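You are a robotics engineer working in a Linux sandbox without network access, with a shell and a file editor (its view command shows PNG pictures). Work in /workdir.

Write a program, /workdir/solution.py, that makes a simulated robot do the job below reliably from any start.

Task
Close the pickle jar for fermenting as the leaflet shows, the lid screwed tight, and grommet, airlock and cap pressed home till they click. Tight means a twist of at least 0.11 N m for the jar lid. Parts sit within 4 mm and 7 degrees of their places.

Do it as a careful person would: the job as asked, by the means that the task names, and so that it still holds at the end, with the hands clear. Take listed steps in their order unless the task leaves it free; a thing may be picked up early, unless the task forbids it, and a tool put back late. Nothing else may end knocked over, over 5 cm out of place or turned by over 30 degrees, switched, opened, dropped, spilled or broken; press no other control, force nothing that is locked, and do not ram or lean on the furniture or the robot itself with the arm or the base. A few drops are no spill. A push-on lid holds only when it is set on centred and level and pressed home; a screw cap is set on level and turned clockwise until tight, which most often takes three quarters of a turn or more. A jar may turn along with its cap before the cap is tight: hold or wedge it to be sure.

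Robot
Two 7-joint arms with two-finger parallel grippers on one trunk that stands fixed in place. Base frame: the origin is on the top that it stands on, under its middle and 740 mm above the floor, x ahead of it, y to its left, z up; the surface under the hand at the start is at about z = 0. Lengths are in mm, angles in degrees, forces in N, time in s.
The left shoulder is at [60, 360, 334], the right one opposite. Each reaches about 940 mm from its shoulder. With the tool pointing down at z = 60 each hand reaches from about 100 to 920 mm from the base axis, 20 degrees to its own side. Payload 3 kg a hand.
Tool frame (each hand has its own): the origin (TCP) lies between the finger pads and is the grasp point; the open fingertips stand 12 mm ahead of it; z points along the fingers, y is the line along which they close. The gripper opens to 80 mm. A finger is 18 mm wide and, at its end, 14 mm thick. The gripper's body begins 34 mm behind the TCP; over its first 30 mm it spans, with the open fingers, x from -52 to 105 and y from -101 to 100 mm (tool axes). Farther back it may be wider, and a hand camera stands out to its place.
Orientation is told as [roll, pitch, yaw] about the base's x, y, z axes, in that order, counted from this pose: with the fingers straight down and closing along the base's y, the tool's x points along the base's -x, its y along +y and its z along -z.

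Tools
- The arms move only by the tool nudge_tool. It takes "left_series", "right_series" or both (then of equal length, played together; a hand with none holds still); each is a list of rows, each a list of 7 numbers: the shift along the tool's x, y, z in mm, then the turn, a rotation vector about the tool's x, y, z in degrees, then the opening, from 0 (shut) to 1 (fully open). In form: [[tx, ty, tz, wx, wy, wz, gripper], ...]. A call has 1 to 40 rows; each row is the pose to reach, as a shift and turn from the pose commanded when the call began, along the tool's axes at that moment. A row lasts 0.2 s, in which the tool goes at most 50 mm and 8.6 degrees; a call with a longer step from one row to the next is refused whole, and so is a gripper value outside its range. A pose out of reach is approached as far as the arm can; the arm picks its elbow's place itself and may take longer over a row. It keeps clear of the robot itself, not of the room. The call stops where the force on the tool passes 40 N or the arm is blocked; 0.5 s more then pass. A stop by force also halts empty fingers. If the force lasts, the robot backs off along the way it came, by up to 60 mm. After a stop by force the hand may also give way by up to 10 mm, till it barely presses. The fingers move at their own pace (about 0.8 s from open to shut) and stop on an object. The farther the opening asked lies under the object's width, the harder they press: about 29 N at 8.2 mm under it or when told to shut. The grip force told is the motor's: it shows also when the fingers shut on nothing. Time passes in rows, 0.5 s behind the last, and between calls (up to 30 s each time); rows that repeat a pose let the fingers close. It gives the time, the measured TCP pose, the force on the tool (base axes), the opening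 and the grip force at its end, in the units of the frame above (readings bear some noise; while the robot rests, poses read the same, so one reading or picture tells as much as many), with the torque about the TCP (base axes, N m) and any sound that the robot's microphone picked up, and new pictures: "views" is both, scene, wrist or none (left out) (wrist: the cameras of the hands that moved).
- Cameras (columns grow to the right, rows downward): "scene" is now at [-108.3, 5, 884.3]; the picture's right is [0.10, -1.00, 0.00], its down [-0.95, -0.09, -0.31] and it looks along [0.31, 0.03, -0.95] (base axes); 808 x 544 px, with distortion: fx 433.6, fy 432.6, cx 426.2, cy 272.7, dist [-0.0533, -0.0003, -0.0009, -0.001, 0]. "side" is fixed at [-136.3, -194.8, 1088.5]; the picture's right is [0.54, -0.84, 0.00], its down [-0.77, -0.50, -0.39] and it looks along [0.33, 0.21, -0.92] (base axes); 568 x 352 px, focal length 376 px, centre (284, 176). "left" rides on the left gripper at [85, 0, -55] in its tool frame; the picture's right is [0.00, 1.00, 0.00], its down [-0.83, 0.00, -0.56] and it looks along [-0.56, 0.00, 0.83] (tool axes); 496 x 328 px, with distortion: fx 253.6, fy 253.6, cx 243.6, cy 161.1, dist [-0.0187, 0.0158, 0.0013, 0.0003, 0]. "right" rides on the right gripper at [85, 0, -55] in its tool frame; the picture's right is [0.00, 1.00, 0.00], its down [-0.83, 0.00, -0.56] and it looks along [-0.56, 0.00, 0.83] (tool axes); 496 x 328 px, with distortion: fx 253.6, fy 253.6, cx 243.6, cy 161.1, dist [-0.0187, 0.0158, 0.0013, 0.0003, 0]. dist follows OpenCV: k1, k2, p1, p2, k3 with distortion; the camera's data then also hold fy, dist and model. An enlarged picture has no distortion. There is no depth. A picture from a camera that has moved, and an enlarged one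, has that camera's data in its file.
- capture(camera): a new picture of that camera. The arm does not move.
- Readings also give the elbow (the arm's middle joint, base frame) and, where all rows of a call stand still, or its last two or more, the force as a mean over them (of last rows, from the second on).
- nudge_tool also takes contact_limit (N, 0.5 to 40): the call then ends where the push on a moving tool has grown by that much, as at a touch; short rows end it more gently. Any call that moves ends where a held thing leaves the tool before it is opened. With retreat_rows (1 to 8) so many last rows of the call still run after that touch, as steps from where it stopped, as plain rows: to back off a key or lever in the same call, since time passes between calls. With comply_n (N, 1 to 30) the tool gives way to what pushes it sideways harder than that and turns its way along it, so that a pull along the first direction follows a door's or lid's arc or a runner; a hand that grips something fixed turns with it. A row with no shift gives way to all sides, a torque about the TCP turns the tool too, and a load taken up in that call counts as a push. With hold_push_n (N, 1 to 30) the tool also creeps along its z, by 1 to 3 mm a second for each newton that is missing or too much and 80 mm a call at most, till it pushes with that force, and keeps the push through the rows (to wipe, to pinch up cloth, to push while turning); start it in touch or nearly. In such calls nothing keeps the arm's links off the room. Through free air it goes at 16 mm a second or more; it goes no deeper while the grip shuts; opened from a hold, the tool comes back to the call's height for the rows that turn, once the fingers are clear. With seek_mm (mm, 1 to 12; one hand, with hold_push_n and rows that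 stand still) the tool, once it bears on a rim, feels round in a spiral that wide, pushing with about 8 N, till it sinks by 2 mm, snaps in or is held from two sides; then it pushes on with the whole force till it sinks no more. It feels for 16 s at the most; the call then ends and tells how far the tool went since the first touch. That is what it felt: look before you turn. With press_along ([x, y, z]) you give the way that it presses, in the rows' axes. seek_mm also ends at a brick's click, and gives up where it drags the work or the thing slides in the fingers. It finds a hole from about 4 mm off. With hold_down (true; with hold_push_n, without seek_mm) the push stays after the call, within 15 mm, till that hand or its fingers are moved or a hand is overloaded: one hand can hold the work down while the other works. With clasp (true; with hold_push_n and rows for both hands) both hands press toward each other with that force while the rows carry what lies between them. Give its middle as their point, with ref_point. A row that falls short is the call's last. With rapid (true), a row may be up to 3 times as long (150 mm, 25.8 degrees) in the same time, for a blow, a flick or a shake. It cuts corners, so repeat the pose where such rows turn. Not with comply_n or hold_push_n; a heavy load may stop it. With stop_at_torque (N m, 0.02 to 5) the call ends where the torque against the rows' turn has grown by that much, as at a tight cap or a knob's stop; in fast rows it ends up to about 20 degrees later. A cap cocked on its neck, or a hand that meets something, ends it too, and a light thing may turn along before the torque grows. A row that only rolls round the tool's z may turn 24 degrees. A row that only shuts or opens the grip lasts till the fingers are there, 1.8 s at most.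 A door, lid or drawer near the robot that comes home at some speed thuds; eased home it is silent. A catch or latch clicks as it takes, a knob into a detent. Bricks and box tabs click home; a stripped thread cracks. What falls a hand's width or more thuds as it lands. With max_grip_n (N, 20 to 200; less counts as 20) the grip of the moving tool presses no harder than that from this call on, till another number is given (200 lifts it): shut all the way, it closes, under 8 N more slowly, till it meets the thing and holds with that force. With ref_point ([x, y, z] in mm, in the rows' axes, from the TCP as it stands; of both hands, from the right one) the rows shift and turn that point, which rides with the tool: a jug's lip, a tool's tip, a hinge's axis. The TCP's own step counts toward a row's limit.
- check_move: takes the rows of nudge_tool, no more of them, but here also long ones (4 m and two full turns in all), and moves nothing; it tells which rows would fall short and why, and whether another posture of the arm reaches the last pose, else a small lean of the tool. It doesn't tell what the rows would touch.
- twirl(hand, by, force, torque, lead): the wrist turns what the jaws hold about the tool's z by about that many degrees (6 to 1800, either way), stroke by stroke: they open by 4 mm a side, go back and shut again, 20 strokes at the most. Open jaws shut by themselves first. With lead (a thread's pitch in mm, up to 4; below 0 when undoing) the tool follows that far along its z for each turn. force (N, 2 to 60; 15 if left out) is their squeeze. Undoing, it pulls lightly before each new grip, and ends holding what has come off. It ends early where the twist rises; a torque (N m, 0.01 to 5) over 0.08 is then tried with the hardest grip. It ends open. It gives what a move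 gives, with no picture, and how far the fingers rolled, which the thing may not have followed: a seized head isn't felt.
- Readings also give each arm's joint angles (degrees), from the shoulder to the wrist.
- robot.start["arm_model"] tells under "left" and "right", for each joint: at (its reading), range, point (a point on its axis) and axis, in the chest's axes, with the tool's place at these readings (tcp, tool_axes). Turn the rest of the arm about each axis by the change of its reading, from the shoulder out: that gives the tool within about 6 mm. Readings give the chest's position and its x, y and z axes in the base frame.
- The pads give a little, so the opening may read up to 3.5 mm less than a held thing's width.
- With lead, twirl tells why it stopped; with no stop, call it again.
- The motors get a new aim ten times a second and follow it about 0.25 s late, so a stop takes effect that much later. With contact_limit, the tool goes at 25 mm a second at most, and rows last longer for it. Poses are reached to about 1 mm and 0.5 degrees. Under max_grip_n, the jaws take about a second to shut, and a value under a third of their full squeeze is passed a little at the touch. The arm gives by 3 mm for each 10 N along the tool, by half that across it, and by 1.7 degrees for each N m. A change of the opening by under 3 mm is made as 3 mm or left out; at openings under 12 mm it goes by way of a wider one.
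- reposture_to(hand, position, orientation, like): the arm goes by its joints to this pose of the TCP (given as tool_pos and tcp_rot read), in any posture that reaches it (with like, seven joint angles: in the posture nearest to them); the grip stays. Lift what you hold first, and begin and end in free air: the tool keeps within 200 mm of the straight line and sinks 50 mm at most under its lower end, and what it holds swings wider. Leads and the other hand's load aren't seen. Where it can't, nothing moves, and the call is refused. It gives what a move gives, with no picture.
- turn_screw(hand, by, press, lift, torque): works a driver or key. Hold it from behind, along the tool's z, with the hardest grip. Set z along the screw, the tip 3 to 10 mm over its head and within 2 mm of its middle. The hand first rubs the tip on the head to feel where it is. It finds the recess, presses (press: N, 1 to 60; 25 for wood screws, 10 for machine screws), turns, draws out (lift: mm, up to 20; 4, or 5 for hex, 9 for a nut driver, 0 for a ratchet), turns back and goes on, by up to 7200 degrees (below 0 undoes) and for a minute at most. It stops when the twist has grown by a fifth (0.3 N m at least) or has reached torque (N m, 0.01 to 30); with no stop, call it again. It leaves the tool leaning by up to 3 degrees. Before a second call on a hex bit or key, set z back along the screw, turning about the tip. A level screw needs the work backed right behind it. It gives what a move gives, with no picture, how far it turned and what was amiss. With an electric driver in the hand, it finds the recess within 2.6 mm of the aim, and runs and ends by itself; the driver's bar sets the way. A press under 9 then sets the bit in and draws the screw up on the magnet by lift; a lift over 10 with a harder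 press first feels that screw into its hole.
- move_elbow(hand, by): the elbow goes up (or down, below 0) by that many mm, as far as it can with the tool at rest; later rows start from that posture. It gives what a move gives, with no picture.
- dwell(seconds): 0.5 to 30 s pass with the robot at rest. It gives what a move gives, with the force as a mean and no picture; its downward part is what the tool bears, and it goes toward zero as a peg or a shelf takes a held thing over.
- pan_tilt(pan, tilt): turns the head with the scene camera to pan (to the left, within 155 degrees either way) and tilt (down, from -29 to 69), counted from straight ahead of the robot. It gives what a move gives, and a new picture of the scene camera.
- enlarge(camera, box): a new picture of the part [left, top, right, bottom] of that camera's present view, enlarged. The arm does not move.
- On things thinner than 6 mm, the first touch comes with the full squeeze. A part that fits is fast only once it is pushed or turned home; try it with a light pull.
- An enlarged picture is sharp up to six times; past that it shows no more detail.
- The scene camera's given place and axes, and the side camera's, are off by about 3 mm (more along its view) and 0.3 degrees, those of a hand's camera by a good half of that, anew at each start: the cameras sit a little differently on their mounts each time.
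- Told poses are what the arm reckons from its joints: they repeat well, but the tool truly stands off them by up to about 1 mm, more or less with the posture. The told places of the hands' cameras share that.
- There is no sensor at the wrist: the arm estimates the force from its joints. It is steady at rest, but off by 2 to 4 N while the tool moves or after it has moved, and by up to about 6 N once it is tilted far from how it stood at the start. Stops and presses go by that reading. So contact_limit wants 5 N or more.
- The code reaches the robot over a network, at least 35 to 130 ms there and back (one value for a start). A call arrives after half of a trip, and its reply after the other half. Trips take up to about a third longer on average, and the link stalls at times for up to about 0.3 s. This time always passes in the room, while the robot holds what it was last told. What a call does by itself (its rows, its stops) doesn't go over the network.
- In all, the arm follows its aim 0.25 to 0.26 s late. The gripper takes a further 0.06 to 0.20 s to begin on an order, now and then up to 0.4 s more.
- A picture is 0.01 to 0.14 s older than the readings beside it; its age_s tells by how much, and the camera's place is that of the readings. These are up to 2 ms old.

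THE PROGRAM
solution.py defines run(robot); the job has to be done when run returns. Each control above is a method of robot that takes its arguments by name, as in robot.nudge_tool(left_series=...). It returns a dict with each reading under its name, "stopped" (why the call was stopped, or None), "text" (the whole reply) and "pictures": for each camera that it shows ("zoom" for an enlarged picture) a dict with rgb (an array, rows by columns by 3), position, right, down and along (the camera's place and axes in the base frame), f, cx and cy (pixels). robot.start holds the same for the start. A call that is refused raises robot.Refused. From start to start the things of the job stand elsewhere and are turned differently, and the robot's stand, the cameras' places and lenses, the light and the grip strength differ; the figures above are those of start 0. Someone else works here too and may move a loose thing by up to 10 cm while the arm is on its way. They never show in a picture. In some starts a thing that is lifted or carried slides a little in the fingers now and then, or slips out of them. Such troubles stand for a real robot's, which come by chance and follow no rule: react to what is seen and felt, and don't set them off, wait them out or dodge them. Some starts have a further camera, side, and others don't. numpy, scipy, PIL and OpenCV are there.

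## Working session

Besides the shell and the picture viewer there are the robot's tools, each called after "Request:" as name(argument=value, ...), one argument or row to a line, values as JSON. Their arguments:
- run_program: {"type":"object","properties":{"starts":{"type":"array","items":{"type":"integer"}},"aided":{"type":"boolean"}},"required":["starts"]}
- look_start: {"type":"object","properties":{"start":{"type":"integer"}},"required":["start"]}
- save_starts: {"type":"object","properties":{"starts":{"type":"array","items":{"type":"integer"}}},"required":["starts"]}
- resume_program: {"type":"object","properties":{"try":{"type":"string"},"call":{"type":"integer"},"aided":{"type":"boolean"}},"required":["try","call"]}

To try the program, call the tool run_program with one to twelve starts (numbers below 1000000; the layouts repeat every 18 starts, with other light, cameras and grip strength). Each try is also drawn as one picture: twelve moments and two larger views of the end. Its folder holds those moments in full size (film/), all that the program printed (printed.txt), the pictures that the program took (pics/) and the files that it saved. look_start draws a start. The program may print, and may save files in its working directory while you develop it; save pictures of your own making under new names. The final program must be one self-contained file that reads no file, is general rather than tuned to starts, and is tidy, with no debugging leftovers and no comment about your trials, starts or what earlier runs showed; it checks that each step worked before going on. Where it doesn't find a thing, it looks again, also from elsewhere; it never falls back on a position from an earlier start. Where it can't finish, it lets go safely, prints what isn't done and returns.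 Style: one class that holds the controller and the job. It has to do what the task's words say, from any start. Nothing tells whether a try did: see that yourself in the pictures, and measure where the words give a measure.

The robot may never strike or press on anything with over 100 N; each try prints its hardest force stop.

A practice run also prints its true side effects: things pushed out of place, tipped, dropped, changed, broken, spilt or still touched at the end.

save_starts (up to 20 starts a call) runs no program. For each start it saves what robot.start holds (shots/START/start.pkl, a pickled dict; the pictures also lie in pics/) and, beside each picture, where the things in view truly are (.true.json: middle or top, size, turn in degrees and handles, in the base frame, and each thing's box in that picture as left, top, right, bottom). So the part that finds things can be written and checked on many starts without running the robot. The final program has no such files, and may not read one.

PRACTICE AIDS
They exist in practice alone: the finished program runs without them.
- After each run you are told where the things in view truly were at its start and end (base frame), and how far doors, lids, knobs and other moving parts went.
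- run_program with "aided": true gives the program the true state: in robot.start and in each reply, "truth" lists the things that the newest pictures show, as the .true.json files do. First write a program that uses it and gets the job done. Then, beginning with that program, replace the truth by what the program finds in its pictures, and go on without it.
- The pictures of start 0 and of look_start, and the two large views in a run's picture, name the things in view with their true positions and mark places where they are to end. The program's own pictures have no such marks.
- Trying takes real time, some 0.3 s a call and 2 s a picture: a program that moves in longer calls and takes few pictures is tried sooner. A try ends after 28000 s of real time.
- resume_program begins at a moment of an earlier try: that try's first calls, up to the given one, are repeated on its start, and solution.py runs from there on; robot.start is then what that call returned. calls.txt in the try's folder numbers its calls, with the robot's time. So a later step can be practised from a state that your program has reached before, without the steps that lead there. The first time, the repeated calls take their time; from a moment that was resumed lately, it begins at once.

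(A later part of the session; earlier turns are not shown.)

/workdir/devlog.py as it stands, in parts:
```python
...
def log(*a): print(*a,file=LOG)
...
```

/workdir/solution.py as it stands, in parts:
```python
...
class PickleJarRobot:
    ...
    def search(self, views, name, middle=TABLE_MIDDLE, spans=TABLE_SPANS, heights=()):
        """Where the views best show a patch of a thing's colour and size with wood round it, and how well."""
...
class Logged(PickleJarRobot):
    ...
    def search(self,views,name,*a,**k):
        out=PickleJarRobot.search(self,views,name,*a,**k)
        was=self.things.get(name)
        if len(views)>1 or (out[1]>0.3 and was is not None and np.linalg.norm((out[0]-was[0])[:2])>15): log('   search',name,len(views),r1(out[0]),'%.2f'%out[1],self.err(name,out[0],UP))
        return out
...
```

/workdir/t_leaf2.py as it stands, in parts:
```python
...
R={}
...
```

```bash
cd /workdir; for s in 31 51; do echo "--- $s"; grep -B9 -A1 'heard' runs/023_start$s/log.txt | grep -v FIT | cut -c1-170 | head -48; done
```

```text
--- 31
 261.3 nudge l [194.0, 21.4, 219.0] [0.0, 0.2, -120.1] F [-1.7, 1.0, 1.0] Mz -0.19 w 21.4 22.5  {'contact_limit': 8} 
 262.1 nudge l [194.0, 21.4, 219.0] [0.0, 0.2, -120.1] F [-1.9, 0.8, 1.0] Mz -0.19 w 21.4 21.9  {'contact_limit': 8} 
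 263.9 nudge l [193.7, 20.4, 213.0] [0.0, 0.2, -120.1] F [-2.3, -0.5, 0.7] Mz -0.19 w 21.4 22.2  {'contact_limit': 6.0} [": the force on the tool changed by as much as wa
 265.0 nudge l [193.6, 20.5, 210.8] [0.0, 0.2, -120.1] F [-1.8, -0.1, 1.5] Mz -0.1 w 21.4 21.9   
 266.2 nudge l [193.5, 20.2, 208.8] [0.0, 0.2, -120.1] F [-1.2, -0.6, 1.3] Mz -0.09 w 21.4 22.8   
 267.3 nudge l [193.3, 20.5, 207.3] [0.0, 0.1, -120.1] F [-1.7, -1.3, 3.2] Mz -0.15 w 21.4 22.2   
 268.5 nudge l [193.4, 20.2, 207.2] [0.1, 0.1, -120.1] F [-2.6, -0.3, 10.3] Mz -0.1 w 21.4 22.3   
 269.6 nudge l [193.3, 20.1, 207.1] [0.1, 0.1, -120.1] F [-3.8, 1.2, 15.5] Mz -0.09 w 21.4 22.6   
 270.8 nudge l [193.6, 20.0, 207.1] [0.2, 0.1, -120.1] F [-4.9, 4.3, 23.4] Mz -0.09 w 21.4 22.4   
 271.9 nudge l [193.4, 19.9, 206.0] [0.0, 0.0, -120.1] F [-8.4, 6.3, 28.3] Mz -0.11 w 21.4 22.6   ['heard: snap']
 273.1 nudge l [193.2, 20.1, 206.0] [0.1, 0.1, -120.2] F [-5.7, -2.8, 7.6] Mz -0.12 w 21.4 22.8   
--
 307.9 nudge l [193.2, 20.4, 270.7] [-0.6, 0.2, -120.1] F [-0.6, -1.1, 0.2] Mz 0.1 w 31.6 39.0  {'contact_limit': 8} 
 308.7 nudge l [193.0, 20.7, 271.9] [0.1, 0.2, -120.1] F [-1.0, -1.4, 0.0] Mz 0.08 w 31.6 38.6  {'contact_limit': 8} 
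 309.4 nudge l [192.9, 20.6, 271.9] [0.1, 0.2, -120.1] F [-0.9, -1.5, 0.2] Mz 0.07 w 31.6 39.1  {'contact_limit': 8} 
 310.2 nudge l [193.1, 19.9, 270.8] [0.1, 0.2, -120.1] F [-1.1, -1.9, 0.1] Mz 0.1 w 31.6 39.6  {'contact_limit': 8} 
 313.3 nudge l [193.5, 20.3, 250.9] [0.1, 0.2, -120.1] F [0.2, 0.9, 3.1] Mz 0.07 w 31.6 38.7  {'contact_limit': 6.0} [": the force on the tool changed by as much as was a
 314.5 nudge l [193.5, 20.1, 250.8] [0.1, 0.2, -120.1] F [-0.2, 2.1, 7.3] Mz 0.06 w 31.6 39.1   
 315.6 nudge l [193.6, 20.0, 250.7] [0.0, 0.3, -120.1] F [-1.5, 5.0, 14.7] Mz 0.06 w 31.6 39.2   
 316.8 nudge l [193.6, 19.8, 250.5] [0.0, 0.3, -120.1] F [-2.1, 6.5, 19.6] Mz 0.05 w 31.6 39.3   
 317.9 nudge l [193.7, 19.5, 249.9] [0.0, 0.2, -120.1] F [-3.2, 8.0, 25.1] Mz 0.02 w 31.6 39.4   ['heard: snap']
 319.1 nudge l [193.6, 20.3, 249.7] [0.1, 0.1, -120.2] F [-1.8, 3.1, 10.1] Mz -0.06 w 31.6 39.1   
--
 442.2 nudge l [192.9, 20.5, 320.6] [0.0, 0.0, -120.3] F [-2.0, -1.6, -0.2] Mz 0.01 w 58.5 0.0   
 444.1 nudge l [192.9, 20.5, 320.8] [0.0, 0.0, -120.3] F [-1.9, -1.5, 0.0] Mz 0.01 w 0.0 28.4  {'max_grip_n': 200} 
 446.0 nudge l [193.6, 21.4, 287.8] [0.0, 0.0, -120.3] F [0.1, -0.7, -0.6] Mz 0.02 w 0.0 28.8  {'contact_limit': 8} 
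 447.9 nudge l [193.5, 21.2, 280.1] [0.0, 0.0, -120.3] F [-0.6, -1.2, 1.1] Mz 0.0 w 0.0 28.9  {'contact_limit': 6} [": the force on the tool changed by as much as was ask
 449.0 nudge l [193.6, 21.0, 280.0] [0.1, 0.0, -120.3] F [-0.9, -0.4, 5.4] Mz 0.01 w 0.0 28.4   
 450.2 nudge l [193.8, 20.8, 279.8] [0.1, 0.0, -120.3] F [-1.9, 2.4, 12.6] Mz 0.0 w 0.0 28.7   
 451.3 nudge l [194.0, 20.7, 279.7] [0.1, -0.1, -120.3] F [-2.9, 3.7, 17.5] Mz 0.01 w 0.0 29.0   
 452.5 nudge l [194.0, 20.9, 279.6] [0.3, -0.2, -120.3] F [-3.0, 3.0, 21.8] Mz 0.02 w 0.0 28.6   
 453.6 nudge l [194.3, 20.2, 278.8] [0.3, -0.2, -120.3] F [-2.8, 3.6, 27.2] Mz -0.01 w 0.0 28.7   ['heard: snap, pop']
 454.8 nudge l [194.4, 20.1, 278.7] [0.4, -0.2, -120.3] F [-2.9, 5.1, 31.0] Mz -0.04 w 0.0 28.8   
 455.8 nudge l [194.9, 19.3, 278.8] [0.4, -0.1, -120.3] F [-2.8, 6.4, 35.3] Mz 0.02 w 0.0 28.7   
 457.3 dwell r [-58.0, -683.7, 762.9] [0.1, 0.0, -109.8] F [-1.0, 0.5, 0.7] Mz 0.15 w 31.6 0.1  {'seconds': 1.0} 
 458.9 nudge l [192.4, 22.3, 305.8] [-0.3, 0.4, -120.3] F [-0.2, -0.5, -0.7] Mz -0.19 w 0.0 28.7   
 459.8 nudge l [192.7, 20.5, 319.9] [-0.4, -0.3, -120.3] F [-2.8, -0.1, -0.5] Mz -0.25 w 0.0 28.8   
 461.2 nudge l [192.7, 20.5, 320.2] [-0.4, -0.3, -120.3] F [-3.0, -0.5, -0.2] Mz -0.25 w 57.8 0.0  {'max_grip_n': 200} 
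@@ tamp plain left [-2.8, 6.2, 35.2] ['heard: snap, pop'] {'grommet': [194.0, 20.0, 192.0], 'airlock': [194.0, 20.0, 222.0], 'cap': [194.0, 20.0, 260.0]}
 463.6 nudge l [192.5, 21.1, 400.5] [0.1, -0.2, -119.8] F [-0.2, -1.7, -0.2] Mz -0.06 w 57.8 0.1   
--- 51
 203.9 nudge r [146.8, -14.9, 218.6] [-0.2, -0.3, 120.1] F [-0.8, -0.2, 0.3] Mz 0.05 w 21.4 22.7  {'contact_limit': 8} 
 205.6 nudge r [146.7, -14.6, 213.8] [-0.2, -0.3, 120.1] F [-1.0, 0.7, 0.9] Mz -0.05 w 21.4 22.1  {'contact_limit': 6.0} [": the force on the tool changed by as much as w
 206.8 nudge r [146.3, -14.6, 212.1] [-0.2, 0.2, 120.1] F [-2.6, 3.5, 3.3] Mz 0.14 w 21.4 23.2   
 207.9 nudge r [146.5, -14.6, 210.4] [-0.2, 0.2, 120.1] F [-3.9, 2.7, 3.6] Mz -0.02 w 21.4 22.6   
 209.1 nudge r [146.8, -14.2, 207.8] [-0.2, 0.1, 120.1] F [-3.3, 3.2, 3.3] Mz -0.19 w 21.4 22.4   
 210.2 nudge r [146.7, -14.0, 207.6] [-0.2, 0.1, 120.1] F [-3.9, 2.4, 7.5] Mz -0.17 w 21.4 22.9   
 211.4 nudge r [146.6, -13.8, 207.4] [-0.3, 0.1, 120.1] F [-1.6, -1.7, 15.8] Mz -0.18 w 21.4 23.3   
 212.5 nudge r [146.7, -13.7, 207.4] [-0.4, 0.0, 120.1] F [-4.2, -0.6, 20.2] Mz -0.19 w 21.4 22.5   
 213.7 nudge r [146.7, -13.6, 207.2] [-0.4, 0.0, 120.1] F [-5.5, -3.7, 28.1] Mz -0.11 w 21.4 23.0   
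 214.8 nudge r [146.4, -13.7, 206.1] [-0.3, 0.0, 120.2] F [-6.3, -7.3, 31.4] Mz -0.12 w 21.4 22.8   ['heard: snap']
 216.0 nudge r [146.4, -13.8, 206.1] [-0.3, 0.0, 120.1] F [-4.6, 0.8, 10.0] Mz -0.18 w 21.4 22.6   
--
 261.3 nudge l [147.4, -14.9, 271.5] [-0.1, 0.1, -120.2] F [0.0, 0.1, 1.3] Mz 0.08 w 31.9 41.0  {'contact_limit': 8} 
 262.1 nudge l [147.3, -15.0, 271.6] [0.0, 0.1, -120.2] F [-0.1, 0.2, 1.4] Mz 0.09 w 31.9 41.0  {'contact_limit': 8} 
 265.2 nudge l [146.6, -15.1, 251.2] [0.4, 0.2, -120.2] F [-0.4, -0.3, 0.9] Mz 0.15 w 31.9 41.0  {'contact_limit': 6.0} [": the force on the tool changed by as much as wa
 266.4 nudge l [146.6, -15.3, 251.0] [0.3, 0.2, -120.2] F [-0.4, 0.5, 5.7] Mz 0.14 w 31.9 41.6   
 267.5 nudge l [146.6, -15.8, 250.7] [0.2, 0.3, -120.2] F [-1.2, 3.2, 13.1] Mz 0.13 w 31.9 41.0   
 268.7 nudge l [146.6, -16.0, 250.6] [0.2, 0.3, -120.2] F [-1.6, 4.9, 18.1] Mz 0.13 w 31.9 41.5   
 269.9 nudge l [146.7, -16.0, 250.4] [0.2, 0.2, -120.2] F [-4.1, 4.9, 24.3] Mz 0.12 w 31.9 41.3   
 271.0 nudge l [146.6, -15.7, 249.6] [0.1, 0.0, -120.2] F [-3.6, 7.2, 28.0] Mz 0.11 w 31.9 40.5   ['heard: snap']
 272.2 nudge l [146.6, -15.5, 249.6] [0.2, -0.1, -120.2] F [-1.0, 2.7, 10.2] Mz -0.03 w 31.9 40.7   
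--
 382.3 nudge l [146.6, -14.0, 320.8] [0.0, 0.0, -120.0] F [0.3, -0.2, 1.1] Mz 0.09 w 57.9 0.1   
 384.2 nudge l [146.8, -14.5, 320.8] [0.0, 0.0, -120.0] F [0.5, 0.0, 1.0] Mz 0.12 w 0.0 27.9  {'max_grip_n': 200} 
 386.2 nudge l [147.0, -14.9, 288.5] [0.0, 0.0, -120.0] F [-0.6, 0.3, 1.5] Mz 0.16 w 0.0 28.6  {'contact_limit': 8} 
 388.3 nudge l [147.5, -14.8, 279.9] [0.0, 0.0, -120.0] F [-1.1, 0.1, 1.3] Mz 0.04 w 0.0 28.1  {'contact_limit': 6} [": the force on the tool changed by as much as was as
 389.5 nudge l [147.6, -15.1, 279.8] [0.0, 0.0, -120.0] F [-1.0, 1.0, 5.2] Mz 0.03 w 0.0 27.8   
 390.6 nudge l [147.3, -15.2, 279.7] [0.1, -0.1, -120.0] F [0.2, 2.5, 12.0] Mz 0.05 w 0.0 27.4   
 391.8 nudge l [147.4, -15.2, 279.5] [0.2, -0.2, -120.0] F [-0.7, 2.0, 16.2] Mz 0.1 w 0.0 27.3   
 392.9 nudge l [147.5, -15.3, 279.4] [0.3, -0.2, -120.0] F [-0.8, 3.4, 20.5] Mz 0.15 w 0.0 28.3   
 394.1 nudge l [147.7, -15.6, 278.4] [0.3, -0.2, -120.0] F [-0.8, 5.1, 25.1] Mz 0.14 w 0.0 27.9   ['heard: snap, pop']
 395.3 nudge l [147.6, -15.5, 278.3] [0.3, -0.2, -120.0] F [-1.3, 8.0, 30.2] Mz 0.16 w 0.0 27.9   ['heard: snap']
 396.8 nudge l [146.9, -13.1, 307.5] [0.0, 0.0, -120.0] F [0.5, -0.3, -0.6] Mz 0.08 w 0.0 27.8   
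 397.8 nudge l [146.5, -13.8, 320.6] [0.0, 0.0, -120.0] F [-0.9, 0.1, -1.7] Mz 0.03 w 0.0 27.7   
 399.2 nudge l [146.5, -13.9, 320.4] [-0.4, 0.0, -120.0] F [-1.1, -0.4, -1.5] Mz 0.06 w 58.0 0.1  {'max_grip_n': 200} 
@@ tamp plain left [-1.3, 8.0, 30.2] ['heard: snap, pop', 'heard: snap'] {'grommet': [147.0, -15.0, 192.0], 'airlock': [147.0, -15.0, 222.0], 'cap': [147.0, -15.0, 260.0]
 401.5 nudge l [146.6, -15.0, 400.3] [0.1, 0.0, -120.0] F [-0.7, 0.3, -1.5] Mz 0.03 w 58.0 0.1   
--
 421.1 nudge l [147.3, -14.6, 399.8] [0.0, 0.1, -120.0] F [1.2, -0.9, 0.1] Mz -0.04 w 58.3 0.0  {'max_grip_n': 200} 
 422.3 nudge l [147.6, -14.8, 320.7] [0.0, 0.1, -120.0] F [1.6, 1.4, 0.5] Mz 0.0 w 58.3 0.0   
 424.2 nudge l [147.3, -14.6, 320.8] [0.0, 0.1, -120.0] F [0.8, 0.6, 0.2] Mz 0.01 w 0.0 23.6  {'max_grip_n': 200} 
 426.2 nudge l [147.2, -15.0, 288.4] [0.1, 0.1, -120.0] F [0.2, -0.7, 2.6] Mz 0.1 w 0.0 23.0  {'contact_limit': 8} 
 427.0 nudge l [146.8, -13.4, 288.5] [0.1, 0.1, -120.0] F [-0.2, -1.4, 1.7] Mz 0.11 w 0.0 22.1  {'contact_limit': 8} 
 427.9 nudge l [147.3, -14.0, 287.7] [0.0, 0.1, -120.0] F [-0.1, -0.5, 1.8] Mz -0.07 w 0.0 22.4  {'contact_limit': 8} 
 430.1 nudge l [146.7, -15.0, 278.6] [0.0, 0.1, -120.0] F [0.0, -0.3, 1.8] Mz -0.01 w 0.0 22.8  {'contact_limit': 6} [": the force on the tool changed by as much as was a
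 431.3 nudge l [146.8, -15.2, 278.5] [0.1, 0.1, -120.0] F [-0.3, 0.9, 5.7] Mz 0.03 w 0.0 22.8   
 432.5 nudge l [146.9, -15.1, 278.4] [-0.2, -0.2, -120.0] F [-0.9, 0.7, 11.7] Mz 0.11 w 0.0 22.9   ['heard: pop']
 433.6 nudge l [147.1, -15.2, 278.4] [-0.2, -0.2, -120.0] F [-3.6, 3.4, 16.8] Mz 0.07 w 0.0 22.2   ['heard: snap']
```

```bash
cd /workdir; ls runs/023_start31 | grep -v pkl; wc -l runs/023_start31/calls.txt; awk '{print}' runs/023_start31/calls.txt | grep -n -E ' 44[0-9]\.[0-9]' | cut -c1-160; nproc; free -g | head -2; df -h /workdir | tail -1
```

```text
calls.txt
film.png
log.txt
printed.txt
solution.py
573 runs/023_start31/calls.txt
308:308 440.0 s reposture_to
309:309 440.1 s check_move
310:310 441.0 s nudge_tool
311:311 442.2 s nudge_tool
312:312 442.2 s enlarge
313:313 444.1 s nudge_tool
314:314 446.0 s nudge_tool
315:315 447.9 s nudge_tool
316:316 449.0 s nudge_tool
2
               total        used        free      shared  buff/cache   available
Mem:               3           0           3           0           0           3
/dev/vda        252G  5.6G   76G   7% /
```

```bash
cd /workdir; cp -r src src_023; cat > xb.py <<'E'
import numpy as np
from scipy.spatial.transform import Rotation
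UP=np.array([0,0,1.]); TD=np.diag([-1.,1,-1])
class X:
    def __init__(s,robot,h,opening=0.):
        s.r=robot; s.h=h; s.rd=robot.start; s.o=opening; s.snd=[]; s.T={}; s.quiet=False
    def pose(s): return np.array(s.rd[s.h+'_tool_pos']), Rotation.from_euler('xyz',s.rd[s.h+'_tcp_rot'],degrees=True).as_matrix()@TD
    def F(s): return np.array(s.rd[s.h+'_force'])
    def play(s,rows,tag='',**o):
        s.rd=s.r.nudge_tool(**{s.h+'_series':[[*map(float,r),s.o/80] for r in rows]},**o)
        h=[l[7:] for l in s.rd['text'].splitlines() if l.startswith('heard')]; s.snd+=h
        if not s.quiet or h: print(tag,s.rd[s.h+'_tool_pos'],s.rd[s.h+'_tcp_rot'][:2],'F',s.rd[s.h+'_force'],'M',s.rd[s.h+'_moment'][:2],*h,'STOP' if s.rd['stopped'] else '')
        return h
    def shift(s,d,n=1,turn=(0,0,0),**o):
        A=s.pose()[1]; return s.play(np.outer(np.arange(1,n+1)/n,np.r_[A.T@np.array(d,float),A.T@np.array(turn,float)]),**o)
    def to(s,p,n=4,**o): return s.shift(np.array(p)-s.pose()[0],n,**o)
    def grip(s,o,f=200):
        q=s.quiet; s.quiet=True; s.o=o; s.play(np.zeros((3,6)),max_grip_n=f); s.quiet=q
    def truth(s):
        s.T.update({t['name'].split()[-1]:t for t in s.r.capture(camera=s.h).get('truth',[])})
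        return [(s.T[k]['centre'],s.T[k].get('tilt')) for k in ('grommet','airlock','cap') if k in s.T]
E
cat > x1.py <<'E'
def run(robot):
    x=X(robot,'left'); print(x.truth())
    x.shift(-12*UP,6,contact_limit=6)
    for i in range(60):
        if x.snd or x.F()[2]>34: break
        x.quiet=i%4>0
        x.shift(-0.5*UP)
    x.quiet=False
    x.shift(20*UP,4); print(x.truth())
E
cat xb.py x1.py > solution.py
```

```text
(no output)
```

Request:
resume_program(
  try="023_start31",
  call=314,
  aided=true,
)

```text
start 31: the program ran to its end; ended at 468 s after 29 calls; force stops 0; side effects: none; picture: runs/024_start31/film.png
truly, at the start (base frame, mm): pickle jar middle [193.0, 16.0, 85.0], turned -104.0 degrees; pickle press middle [282.0, 162.0, 20.0], turned -89.0 degrees; stoneware weight middle [129.0, -160.0, 15.0], turned -74.0 degrees; airlock bell middle [254.0, 242.0, 22.0], turned -85.0 degrees; jar lid middle [77.0, 210.0, 17.0], turned -124.0 degrees; rubber grommet middle [274.0, -169.0, 29.0], turned -121.0 degrees; airlock middle [243.0, -223.0, 49.0], turned -121.0 degrees; dust cap middle [230.0, -331.0, 7.0], turned -94.0 degrees; leaflet middle [487.0, 284.0, 133.0], turned -89.0 degrees
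truly, at the end (base frame, mm): pickle jar middle [193.0, 21.0, 85.0], turned -122.0 degrees; pickle press middle [282.0, 162.0, 20.0], turned -89.0 degrees; stoneware weight middle [129.0, -160.0, 15.0], turned -74.0 degrees; airlock bell middle [193.0, 21.0, 239.0], turned 35.0 degrees; jar lid middle [193.0, 21.0, 174.0], turned 52.0 degrees; rubber grommet middle [193.0, 21.0, 192.0], turned 24.0 degrees; airlock middle [193.0, 21.0, 222.0], turned -110.0 degrees; dust cap middle [193.0, 21.0, 260.0], turned -63.0 degrees; parts block middle [258.0, -197.0, 14.0], turned -121.0 degrees; leaflet middle [487.0, 284.0, 133.0], turned -89.0 degrees
[([193.0, 21.0, 192.0], 0), ([193.0, 21.0, 222.0], 0), ([193.0, 21.0, 261.0], 0)]
 [193.7, 21.3, 279.9] [0.0, 0.0] F [-0.7, -0.5, 1.3] M [0.69, 0.2] STOP
 [193.7, 21.3, 279.9] [0.0, 0.0] F [-0.5, -0.7, 1.0] M [0.71, 0.23] 
 [193.9, 21.0, 279.8] [0.1, 0.0] F [-0.7, 0.4, 5.5] M [0.71, 0.23] 
 [194.1, 20.9, 279.7] [0.1, -0.1] F [-1.4, 1.8, 9.8] M [0.68, 0.21] 
 [194.2, 21.0, 279.6] [0.2, -0.2] F [-1.5, 1.2, 13.8] M [0.7, 0.24] 
 [194.2, 20.8, 280.0] [0.2, -0.2] F [-2.5, 2.7, 18.8] M [0.73, 0.24] 
 [194.2, 20.6, 279.9] [0.3, -0.2] F [-3.2, 4.9, 23.6] M [0.75, 0.25] 
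 [194.5, 20.0, 278.8] [0.3, -0.2] F [-2.9, 4.4, 26.1] M [0.79, 0.27] snap, pop 
 [193.9, 21.6, 287.6] [0.0, 0.0] F [-1.3, -0.5, 0.3] M [0.62, 0.04] snap 
[([193.0, 21.0, 192.0], 0), ([193.0, 21.0, 222.0], 0), ([193.0, 21.0, 260.0], 0)]
```

```bash
cd /workdir; cat > x1.py <<'E'
def run(robot):
    x=X(robot,'left')
    x.shift(-12*UP,6,contact_limit=6)
    for i in range(60):
        if x.snd or x.F()[2]>34: break
        x.quiet=i%2>0
        x.shift(-1*UP+0.15*(x.F()-[-0.7,-0.5,0])*[1,1,0])
    x.quiet=False
    for i in range(6): x.shift(1.5*UP)
    x.shift(20*UP,4); print(x.truth())
E
cat xb.py x1.py > solution.py
```

```text
(no output)
```

Request:
resume_program(
  try="023_start31",
  call=314,
  aided=true,
)

```text
start 31: the program ran to its end; ended at 464 s after 22 calls; force stops 0; side effects: none; picture: runs/025_start31/film.png
truly, at the start (base frame, mm): pickle jar middle [193.0, 16.0, 85.0], turned -104.0 degrees; pickle press middle [282.0, 162.0, 20.0], turned -89.0 degrees; stoneware weight middle [129.0, -160.0, 15.0], turned -74.0 degrees; airlock bell middle [254.0, 242.0, 22.0], turned -85.0 degrees; jar lid middle [77.0, 210.0, 17.0], turned -124.0 degrees; rubber grommet middle [274.0, -169.0, 29.0], turned -121.0 degrees; airlock middle [243.0, -223.0, 49.0], turned -121.0 degrees; dust cap middle [230.0, -331.0, 7.0], turned -94.0 degrees; leaflet middle [487.0, 284.0, 133.0], turned -89.0 degrees
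truly, at the end (base frame, mm): pickle jar middle [193.0, 21.0, 85.0], turned -122.0 degrees; pickle press middle [282.0, 162.0, 20.0], turned -89.0 degrees; stoneware weight middle [129.0, -160.0, 15.0], turned -74.0 degrees; jar lid middle [193.0, 21.0, 174.0], turned 52.0 degrees; rubber grommet middle [193.0, 21.0, 192.0], turned 24.0 degrees; airlock middle [193.0, 21.0, 222.0], turned -110.0 degrees; dust cap middle [193.0, 21.0, 260.0], turned -63.0 degrees; parts block middle [258.0, -197.0, 14.0], turned -121.0 degrees; leaflet middle [487.0, 284.0, 133.0], turned -89.0 degrees
 [193.5, 20.9, 280.1] [0.0, 0.0] F [-0.2, -1.1, 1.0] M [0.67, 0.27] STOP
 [193.5, 20.9, 280.1] [0.0, 0.0] F [-0.1, -0.9, 2.5] M [0.68, 0.29] 
 [193.5, 21.1, 279.9] [0.1, -0.1] F [-0.4, -1.6, 7.1] M [0.67, 0.23] 
 [193.8, 20.8, 279.8] [0.2, -0.1] F [-1.1, 0.8, 11.7] M [0.63, 0.22] 
 [193.9, 20.7, 279.7] [0.2, -0.2] F [-1.8, 1.5, 16.3] M [0.67, 0.22] 
 [194.0, 21.1, 279.7] [0.3, -0.3] F [-1.4, 0.2, 17.9] M [0.68, 0.19] 
 [193.9, 20.8, 279.6] [0.4, -0.3] F [-2.0, 1.6, 22.5] M [0.64, 0.17] 
 [194.0, 21.3, 278.5] [0.5, -0.4] F [-2.2, 0.4, 24.8] M [0.69, 0.08] snap 
 [193.7, 21.1, 278.6] [0.5, -0.3] F [-0.5, 1.0, 22.5] M [0.69, 0.1] 
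 [194.0, 21.2, 278.6] [0.4, -0.3] F [-1.3, 0.1, 20.2] M [0.66, 0.17] 
 [194.0, 21.5, 278.7] [0.3, -0.3] F [-1.5, -1.1, 15.6] M [0.61, 0.17] 
 [193.8, 21.7, 278.7] [0.4, -0.3] F [-0.6, -3.2, 12.8] M [0.65, 0.15] pop 
 [193.8, 21.8, 278.7] [0.3, -0.3] F [-0.3, -5.0, 8.1] M [0.6, 0.14] snap 
 [193.6, 22.3, 278.8] [0.3, -0.3] F [-0.6, -4.7, 5.9] M [0.59, 0.06] 
 [193.1, 23.6, 295.7] [0.0, 0.0] F [-1.5, -0.3, -0.8] M [0.51, -0.04] 
[([193.0, 21.0, 192.0], 0), ([193.0, 21.0, 222.0], 0), ([193.0, 21.0, 260.0], 0)]
```

```bash
cd /workdir; cat >> xb.py <<'E'
    def pull(s,limit=6):
        q=s.quiet; s.quiet=True; z0=s.pose()[0][2]; f0=s.F()[2]; R=[]
        for i in range(8):
            s.shift(1*UP); R.append((round(float(s.pose()[0][2]-z0),1),round(s.F()[2]-f0)))
            if R[-1][0]>2.5 or R[-1][1]<-limit: break
        s.shift(-len(R)*UP,len(R)); s.quiet=q; print('PULL',R); return R[-1][0]>2.5
    def take_cup(s,xy,z=243):
        q=s.quiet; s.quiet=True
        s.to([*xy,295],3); s.grip(52); s.to([*xy,z+3],8); s.to([*xy,z],2); s.quiet=q; s.grip(0,20); print('cup',s.rd[s.h+'_tool_pos'],s.F(),s.rd[s.h+'_width'])
    def leave_cup(s,xy):
        q=s.quiet; s.quiet=True
        s.grip(52); s.to([*xy,295],6); s.grip(0); s.to([*xy,288],3); s.quiet=q
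E
cat > x1.py <<'E'
def run(robot):
    x=X(robot,'left'); xy=(193.5,21.0)
    x.take_cup(xy); x.pull(); x.leave_cup(xy)
    x.quiet=True; x.shift(-12*UP,6,contact_limit=6)
    for i in range(12):
        if x.F()[2]>34: break
        x.shift(-2.5*UP,3)
    x.shift(40*UP,4); print(x.snd,x.truth()); x.snd=[]
    x.take_cup(xy)
    if x.pull():
        x.shift(16*UP,4); print(x.truth()); x.shift(-18*UP,9,contact_limit=6)
        x.quiet=False
        for i in range(12):
            if x.snd or x.F()[2]>34: break
            x.shift(-2*UP+0.15*x.F()*[1,1,0],2)
        x.quiet=True; x.shift(0.4*x.F()[2]*UP,4); x.pull(); print(x.truth())
E
cat xb.py x1.py > solution.py
```

```text
(no output)
```

Request:
resume_program(
  try="023_start31",
  call=314,
  aided=true,
)

```text
start 31: the program ran to its end; ended at 509 s after 53 calls; force stops 1, the hardest at 40 N; side effects: pickles airlock is still touched; pickles cap is still touched; picture: runs/026_start31/film.png
truly, at the start (base frame, mm): pickle jar middle [193.0, 16.0, 85.0], turned -104.0 degrees; pickle press middle [282.0, 162.0, 20.0], turned -89.0 degrees; stoneware weight middle [129.0, -160.0, 15.0], turned -74.0 degrees; airlock bell middle [254.0, 242.0, 22.0], turned -85.0 degrees; jar lid middle [77.0, 210.0, 17.0], turned -124.0 degrees; rubber grommet middle [274.0, -169.0, 29.0], turned -121.0 degrees; airlock middle [243.0, -223.0, 49.0], turned -121.0 degrees; dust cap middle [230.0, -331.0, 7.0], turned -94.0 degrees; leaflet middle [487.0, 284.0, 133.0], turned -89.0 degrees
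truly, at the end (base frame, mm): pickle jar middle [193.0, 21.0, 85.0], turned -121.0 degrees; pickle press middle [282.0, 162.0, 20.0], turned -89.0 degrees; stoneware weight middle [129.0, -160.0, 15.0], turned -74.0 degrees; jar lid middle [193.0, 21.0, 174.0], turned 52.0 degrees; rubber grommet middle [193.0, 21.0, 193.0], turned 28.0 degrees; airlock middle [193.0, 21.0, 224.0], turned -105.0 degrees; dust cap middle [193.0, 21.0, 261.0], turned -59.0 degrees; parts block middle [258.0, -197.0, 14.0], turned -121.0 degrees; leaflet middle [487.0, 284.0, 133.0], turned -89.0 degrees
cup [193.4, 20.9, 242.6] [-2.  -0.2  0.4] 31.3
PULL [(0.1, -3), (0.1, -6), (0.2, -10)]
 [194.2, 19.2, 278.7] [0.3, -0.1] F [-2.8, 4.4, 26.2] M [0.58, -0.09] snap, pop 
['snap, pop'] [([194.0, 21.0, 192.0], 0), ([194.0, 21.0, 222.0], 0), ([194.0, 21.0, 260.0], 0)]
cup [193.2, 21.1, 242.7] [-0.3  0.4  1.2] 31.3
PULL [(1.2, -2), (2.1, -2), (2.9, -2)]
[([193.0, 21.0, 209.0], 0), ([193.0, 21.0, 239.0], 0), ([193.0, 20.0, 277.0], 0)]
 [193.7, 20.5, 242.7] [0.1, 0.0] F [-0.3, 1.8, 5.1] M [0.35, 0.26] 
 [193.7, 20.6, 242.6] [0.2, -0.1] F [-0.5, 1.2, 9.8] M [0.31, 0.26] 
 [193.8, 20.6, 242.5] [0.2, -0.1] F [-1.1, 2.4, 14.4] M [0.33, 0.27] 
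 [193.9, 20.4, 242.5] [0.2, -0.1] F [-1.5, 2.9, 17.1] M [0.37, 0.29] 
 [193.6, 21.0, 237.8] [0.2, -0.1] F [-0.8, 1.3, 11.3] M [0.5, 0.27] 
 [193.7, 21.0, 237.7] [0.3, -0.3] F [-0.9, 0.1, 16.0] M [0.53, 0.26] 
 [193.7, 20.8, 237.6] [0.3, -0.3] F [-1.5, 1.1, 20.6] M [0.59, 0.33] 
 [193.2, 21.2, 233.5] [0.3, -0.3] F [-2.8, -0.4, 15.5] M [0.39, 0.01] 
 [192.9, 21.1, 233.4] [0.5, -0.2] F [-0.3, 0.4, 19.3] M [0.45, -0.06] 
 [193.0, 20.6, 233.3] [0.4, -0.3] F [-2.7, 1.5, 23.4] M [0.43, -0.06] 
 [193.2, 20.6, 233.6] [0.3, -0.3] F [-2.3, 0.9, 4.8] M [0.48, -0.19] STOP
 [192.9, 20.2, 233.5] [0.4, -0.2] F [-2.2, 2.1, 9.2] M [0.61, -0.1] 
PULL [(1.2, -1), (2.1, -1), (2.7, -1)]
[([193.0, 21.0, 193.0], 0), ([193.0, 21.0, 224.0], 0), ([193.0, 21.0, 261.0], 1)]
```

```bash
cd /workdir; python3 - <<'E'
import re
for s in (31,29):
    L=open(f'runs/023_start{s}/log.txt').read().split('\n')
    idx=[i for i,l in enumerate(L) if l.startswith('@@ tamp')]
    for i in idx:
        print(s,L[i][:40])
        out=[]
        j=i-1
        while j>0 and not L[j].startswith('@@'):
            m=re.match(r'\s*[\d.]+ nudge \w \[(.*?)\] \[(.*?)\] F \[(.*?)\]',L[j])
            if m:
                p=eval(m[1]);F=eval(m[3])
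                if p[2]<283 and F[2]>12: out.append('%.1f:%d'%(p[2],F[2]))
            j-=1
            if i-j>45: break
        print('   ',' '.join(out[::-1][-16:]))
E
```

```text
31 @@ tamp plain left [-2.8, 6.2, 35.2] ['h
    279.8:12 279.7:17 279.6:21 278.8:27 278.7:31 278.8:35
31 @@ tamp plain left [-4.2, 5.6, 35.2] [] 
    279.7:12 279.8:15 279.6:20 278.8:25 278.7:30 278.7:35
31 @@ tamp small left [-3.9, 5.2, 35.1] [] 
    279.7:16 279.7:16 279.5:17 279.4:19 279.4:20 279.1:21 279.1:22 278.6:24 278.6:24 278.6:25 278.5:27 278.5:27 278.8:30 278.7:33 278.7:32 278.7:35
31 @@ tamp relief left [0.0, 3.0, 34.2] [] 
    279.7:13 279.8:16 279.5:20 279.3:21 278.7:24 278.5:27 278.3:29 278.3:34
31 @@ tamp hold left [-4.4, 2.5, 27.9] [] {
    279.6:12 279.6:15 279.4:20 278.4:22 278.3:25 278.4:28 278.3:30 278.7:30 278.5:27
31 @@ tamp comply left [-3.5, -0.8, 35.7] [
    279.6:14 279.4:18 279.2:23 278.4:25 278.3:27 278.3:31 278.2:35
29 @@ tamp plain left [-0.7, 6.8, 35.0] ['h
    279.2:13 279.2:18 279.0:25 278.8:30 278.9:34
29 @@ tamp plain left [1.9, 5.3, 38.9] [] {
    280.2:15 280.1:19 279.2:25 278.8:28 278.8:33 278.8:39
29 @@ tamp small left [0.1, 6.0, 34.8] [] {
    280.1:16 280.1:16 280.0:18 280.0:20 279.9:21 279.9:23 279.9:23 279.7:24 279.7:24 279.0:26 278.9:27 278.9:27 278.8:30 278.8:30 278.9:32 278.8:34
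29 @@ tamp relief left [-0.8, 3.1, 36.4] []
    280.1:14 280.1:17 280.0:19 279.7:23 279.5:25 279.2:28 279.2:31 279.1:36
29 @@ tamp hold left [-3.8, 4.8, 30.1] [] {
    280.3:15 280.3:15 280.3:18 280.0:24 279.9:25 279.7:30 279.7:30 279.7:30
29 @@ tamp comply left [1.9, 1.0, 34.9] [] 
    280.1:13 280.2:15 280.0:13 279.8:18 279.8:22 279.1:26 279.0:30 278.9:34
```

```bash
cd /workdir; cat >> xb.py <<'E'
    def test_cap(s,xy):
        q=s.quiet; s.quiet=True
        s.to([*xy,295],3); s.grip(58); s.to([*xy,270],6); s.to([*xy,267.5],2); s.grip(0,20); r=s.pull(5); s.grip(50); s.to([*xy,295],6); s.grip(0); s.to([*xy,288],3); s.quiet=q; return r
E
cat > x1.py <<'E'
def run(robot):
    x=X(robot,'left'); xy=(193.5,21.0); x.truth()
    x.quiet=True; x.shift(-12*UP,6,contact_limit=6)
    for i in range(60):
        if x.snd or x.F()[2]>34: break
        x.shift(-0.5*UP)
    x.quiet=False
    for i in range(10): x.shift(1*UP)
    x.shift(20*UP,4); print(x.truth())
    x.test_cap(xy); print(x.truth())
E
cat xb.py x1.py > solution.py
```

```text
(no output)
```

Request:
resume_program(
  try="023_start31",
  call=314,
  aided=true,
)

```text
start 31: the program ran to its end; ended at 493 s after 53 calls; force stops 0; side effects: none; picture: runs/027_start31/film.png
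truly, at the start (base frame, mm): pickle jar middle [193.0, 16.0, 85.0], turned -104.0 degrees; pickle press middle [282.0, 162.0, 20.0], turned -89.0 degrees; stoneware weight middle [129.0, -160.0, 15.0], turned -74.0 degrees; airlock bell middle [254.0, 242.0, 22.0], turned -85.0 degrees; jar lid middle [77.0, 210.0, 17.0], turned -124.0 degrees; rubber grommet middle [274.0, -169.0, 29.0], turned -121.0 degrees; airlock middle [243.0, -223.0, 49.0], turned -121.0 degrees; dust cap middle [230.0, -331.0, 7.0], turned -94.0 degrees; leaflet middle [487.0, 284.0, 133.0], turned -89.0 degrees
truly, at the end (base frame, mm): pickle jar middle [193.0, 21.0, 85.0], turned -122.0 degrees; pickle press middle [282.0, 162.0, 20.0], turned -89.0 degrees; stoneware weight middle [129.0, -160.0, 15.0], turned -74.0 degrees; jar lid middle [193.0, 21.0, 174.0], turned 52.0 degrees; rubber grommet middle [193.0, 21.0, 193.0], turned 24.0 degrees; airlock middle [193.0, 21.0, 224.0], turned -110.0 degrees; dust cap middle [193.0, 21.0, 261.0], turned -63.0 degrees; parts block middle [258.0, -197.0, 14.0], turned -121.0 degrees; leaflet middle [487.0, 284.0, 133.0], turned -89.0 degrees
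 [194.5, 19.9, 278.7] [0.3, -0.2] F [-2.5, 3.6, 26.2] M [0.83, 0.26] snap, pop 
 [194.3, 20.6, 278.6] [0.3, -0.2] F [-2.5, 2.0, 23.0] M [0.83, 0.31] 
 [194.2, 20.6, 278.6] [0.2, -0.2] F [-2.7, 3.2, 21.6] M [0.81, 0.29] snap 
 [194.3, 20.6, 278.6] [0.2, -0.2] F [-1.9, 1.9, 18.8] M [0.78, 0.29] pop 
 [194.3, 20.6, 278.7] [0.2, -0.2] F [-1.6, 1.1, 16.6] M [0.83, 0.31] 
 [194.3, 20.7, 278.7] [0.2, -0.1] F [-1.7, 0.6, 14.2] M [0.81, 0.26] 
 [194.2, 20.8, 278.7] [0.2, -0.1] F [-1.4, -0.4, 11.7] M [0.8, 0.26] 
 [194.2, 20.9, 278.8] [0.2, -0.1] F [-0.8, -1.2, 9.0] M [0.75, 0.26] 
 [194.2, 21.0, 278.8] [0.1, -0.1] F [-0.6, -2.4, 6.7] M [0.76, 0.25] 
 [194.2, 20.8, 278.8] [0.1, -0.1] F [-0.6, -0.5, 5.1] M [0.74, 0.29] 
 [194.0, 21.3, 278.8] [0.1, -0.1] F [0.0, -1.9, 2.2] M [0.71, 0.3] 
 [194.0, 21.8, 297.0] [0.0, 0.0] F [-0.4, -0.1, -1.5] M [0.31, 0.19] 
[([194.0, 20.0, 192.0], 0), ([194.0, 20.0, 222.0], 0), ([194.0, 20.0, 260.0], 0)]
PULL [(0.9, 0), (1.8, 0), (2.8, -1)]
[([193.0, 21.0, 193.0], 0), ([193.0, 21.0, 224.0], 0), ([193.0, 21.0, 261.0], 0)]
```

```bash
cd /workdir; python3 - <<'E'
import glob,re,collections
C=collections.Counter()
for f in sorted(glob.glob('runs/0[12][0-9]_start*/log.txt')):
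    if int(f[5:8])<18 or int(f[5:8])>22: continue
    st=None;mode=''
    for l in open(f):
        if l.startswith('== mount'): st=l.split()[-1]; mode='grip'
        if l.startswith('== tamp'): mode='tamp'
        if 'heard' in l and ('pop' in l or 'snap' in l): C[(st,mode,re.search(r"heard: ([a-z, ]*)",l)[1])]+=1
for k,v in sorted(C.items(),key=str): print(k,v)
E
cat > x1.py <<'E'
def run(robot):
    x=X(robot,'left'); xy=(193.5,21.0)
    x.quiet=True; x.shift(-12*UP,6,contact_limit=6)
    for i in range(12):
        if x.F()[2]>34: break
        x.shift(-2.5*UP,3)
    x.shift(40*UP,4); print(x.snd,x.truth()); x.snd=[]
    x.take_cup(xy); x.grip(0,200)
    for lift in (0,6):
        if lift: x.shift(lift*UP,4); x.shift(-(lift+3)*UP,9,contact_limit=6)
        x.quiet=False; c=np.zeros(3)
        for i in range(14):
            if x.snd or x.F()[2]>33: break
            d=-2.3*UP+0.1*x.F()*[1,1,0]; c+=d; x.shift(d,2)
        x.shift(-c,4); x.quiet=True; print(x.truth())
        if not x.pull(): break
E
cat xb.py x1.py > solution.py
```

```text
('airlock', 'grip', 'pop') 1
('airlock', 'grip', 'snap') 36
('cap', 'grip', 'pop') 3
('cap', 'grip', 'snap') 8
('cap', 'grip', 'snap, pop') 4
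('cap', 'tamp', 'snap') 3
('cap', 'tamp', 'snap, pop') 7
('grommet', 'grip', 'snap') 33
('grommet', 'tamp', 'snap') 7
```

Request:
resume_program(
  try="023_start31",
  call=314,
  aided=true,
)

```text
start 31: the program ran to its end; ended at 478 s after 27 calls; force stops 1, the hardest at 40 N; side effects: pickles airlock is still touched; picture: runs/028_start31/film.png
truly, at the start (base frame, mm): pickle jar middle [193.0, 16.0, 85.0], turned -104.0 degrees; pickle press middle [282.0, 162.0, 20.0], turned -89.0 degrees; stoneware weight middle [129.0, -160.0, 15.0], turned -74.0 degrees; airlock bell middle [254.0, 242.0, 22.0], turned -85.0 degrees; jar lid middle [77.0, 210.0, 17.0], turned -124.0 degrees; rubber grommet middle [274.0, -169.0, 29.0], turned -121.0 degrees; airlock middle [243.0, -223.0, 49.0], turned -121.0 degrees; dust cap middle [230.0, -331.0, 7.0], turned -94.0 degrees; leaflet middle [487.0, 284.0, 133.0], turned -89.0 degrees
truly, at the end (base frame, mm): pickle jar middle [193.0, 21.0, 85.0], turned -121.0 degrees; pickle press middle [282.0, 162.0, 20.0], turned -89.0 degrees; stoneware weight middle [129.0, -160.0, 15.0], turned -74.0 degrees; jar lid middle [193.0, 21.0, 174.0], turned 52.0 degrees; rubber grommet middle [193.0, 21.0, 192.0], turned 24.0 degrees; airlock middle [193.0, 21.0, 222.0], turned -109.0 degrees; dust cap middle [193.0, 21.0, 260.0], turned -63.0 degrees; parts block middle [258.0, -197.0, 14.0], turned -121.0 degrees; leaflet middle [487.0, 284.0, 133.0], turned -89.0 degrees
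 [194.6, 19.9, 278.6] [0.3, -0.2] F [-2.3, 4.0, 26.4] M [0.67, 0.33] snap, pop 
['snap, pop'] [([194.0, 20.0, 192.0], 0), ([194.0, 20.0, 222.0], 0), ([194.0, 20.0, 260.0], 0)]
 [193.7, 21.6, 243.3] [0.3, -0.2] F [-1.3, -1.3, -0.5] M [0.56, -0.09] snap 
cup [193.7, 21.6, 243.3] [-1.3 -1.3 -0.5] 31.3
 [193.7, 21.6, 243.3] [0.3, -0.2] F [-1.0, -1.0, -0.3] M [0.53, -0.05] 
[([193.0, 21.0, 192.0], 0), ([193.0, 21.0, 222.0], 0), ([193.0, 21.0, 260.0], 0)]
PULL [(0.2, -3), (0.1, -6), (0.2, -9)]
```

```bash
cd /workdir; cat > x1.py <<'E'
def run(robot):
    x=X(robot,'left'); xy=(193.5,21.0)
    x.quiet=True; x.shift(-12*UP,6,contact_limit=6)
    for i in range(12):
        if x.F()[2]>31: break
        x.shift(-2.5*UP,3)
    x.shift(40*UP,4); print(x.snd); x.snd=[]
    x.take_cup(xy); x.grip(0,200)
    for k in range(3):
        if not x.pull():
            print('force pop'); x.snd=[]
            for i in range(12):
                x.shift([0.5,0,0])
                if x.snd: break
            x.shift([0,0,3]); x.to([*xy,x.pose()[0][2]],2)
        x.snd=[]; x.shift(3*UP,2); x.shift(-10*UP,5,contact_limit=6); c=np.zeros(3); R=[]
        for i in range(14):
            if x.snd or x.F()[2]>32: break
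            d=-2*UP; c+=d; x.shift(d,2); R.append('%.1f,%.1f,%.1f:%d'%(*x.pose()[0],x.F()[2]))
        print(*R[-5:]); print('unload')
        for i in range(4): x.shift(-c/4,2)
    x.pull()
E
cat xb.py x1.py > solution.py
```

```text
(no output)
```

Request:
resume_program(
  try="023_start31",
  call=314,
  aided=true,
)

```text
start 31: the program ran to its end; ended at 523 s after 77 calls; force stops 0; side effects: pickles airlock is still touched; picture: runs/029_start31/film.png
truly, at the start (base frame, mm): pickle jar middle [193.0, 16.0, 85.0], turned -104.0 degrees; pickle press middle [282.0, 162.0, 20.0], turned -89.0 degrees; stoneware weight middle [129.0, -160.0, 15.0], turned -74.0 degrees; airlock bell middle [254.0, 242.0, 22.0], turned -85.0 degrees; jar lid middle [77.0, 210.0, 17.0], turned -124.0 degrees; rubber grommet middle [274.0, -169.0, 29.0], turned -121.0 degrees; airlock middle [243.0, -223.0, 49.0], turned -121.0 degrees; dust cap middle [230.0, -331.0, 7.0], turned -94.0 degrees; leaflet middle [487.0, 284.0, 133.0], turned -89.0 degrees
truly, at the end (base frame, mm): pickle jar middle [193.0, 21.0, 85.0], turned -121.0 degrees; pickle press middle [282.0, 162.0, 20.0], turned -89.0 degrees; stoneware weight middle [129.0, -160.0, 15.0], turned -74.0 degrees; jar lid middle [193.0, 21.0, 174.0], turned 53.0 degrees; rubber grommet middle [194.0, 21.0, 193.0], turned 27.0 degrees; airlock middle [194.0, 21.0, 224.0], turned -107.0 degrees; dust cap middle [194.0, 21.0, 261.0], turned -60.0 degrees; parts block middle [258.0, -197.0, 14.0], turned -121.0 degrees; leaflet middle [487.0, 284.0, 133.0], turned -89.0 degrees
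 [194.6, 19.9, 278.6] [0.3, -0.2] F [-2.2, 4.1, 26.3] M [0.68, 0.37] snap, pop 
['snap, pop']
cup [193.5, 20.9, 242.9] [-0.4  0.5  0. ] 31.3
PULL [(1.3, 1), (2.3, 0), (3.1, 0)]
 [193.9, 20.6, 242.7] [0.0, -0.1] F [-3.6, 6.4, 25.5] M [0.63, 0.24] snap 
193.9,20.3,244.0:10 193.9,20.2,243.9:15 193.9,20.2,243.9:19 194.0,20.1,243.7:24 193.9,20.6,242.7:25
unload
 [193.6, 20.7, 247.3] [0.1, 0.0] F [-1.1, -0.2, -1.2] M [0.43, 0.1] pop 
PULL [(0.0, -3), (0.2, -6), (4.6, 2)]
 [193.7, 20.9, 242.8] [0.0, -0.1] F [-4.1, 5.8, 22.7] M [0.55, 0.07] snap 
193.8,20.6,243.9:4 193.8,20.4,243.8:9 193.8,20.3,243.7:14 193.8,20.4,243.7:19 193.7,20.9,242.8:22
unload
PULL [(0.1, -3), (-0.1, -7)]
force pop
 [198.4, 22.0, 247.1] [-0.3, -0.1] F [-4.6, -0.5, -1.0] M [0.54, 0.08] pop 
 [194.1, 20.4, 242.8] [0.0, 0.0] F [-3.7, 6.0, 22.3] M [0.5, 0.23] snap 
194.2,20.9,243.8:4 194.2,20.7,243.7:9 194.2,20.5,243.6:14 194.4,20.1,243.6:18 194.1,20.4,242.8:22
unload
 [194.3, 20.8, 245.0] [-0.1, 0.0] F [-3.1, 0.2, 0.2] M [0.3, 0.02] pop 
PULL [(2.1, 3), (2.7, 3)]
```

```bash
cd /workdir
cat >> xb.py <<'E'
    def steady(s,p0,A0,dz,gain=1.,rg=1.,**o):
        p,A=s.pose(); d=gain*(p0-p)*[1,1,0]+dz*UP
        return s.shift(d,1,rg*Rotation.from_matrix(A0@A.T).as_rotvec(degrees=True),**o)
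    def brief(s,p0): return '(%.1f %.1f %.1f|%.1f %.1f|%d %d %d)'%(*(s.pose()[0]-p0),*s.rd[s.h+'_tcp_rot'][:2],*np.round(s.F()))
E
cat > x1.py <<'E'
def run(robot):
    x=X(robot,'left'); xy=(193.5,21.0)
    x.quiet=True; x.shift(-12*UP,6,contact_limit=6); p0,A0=x.pose(); R=[]
    for i in range(30):
        if x.snd or x.F()[2]>34: break
        x.steady(p0,A0,-1); R.append(x.brief(p0))
    print(*R); R=[]
    for i in range(30):
        if x.F()[2]<3: break
        x.steady(p0,A0,1); R.append(x.brief(p0))
    print(*R)
    x.shift(20*UP,4); x.test_cap(xy); print(x.snd)
E
cat xb.py x1.py > solution.py
```

```text
(no output)
```

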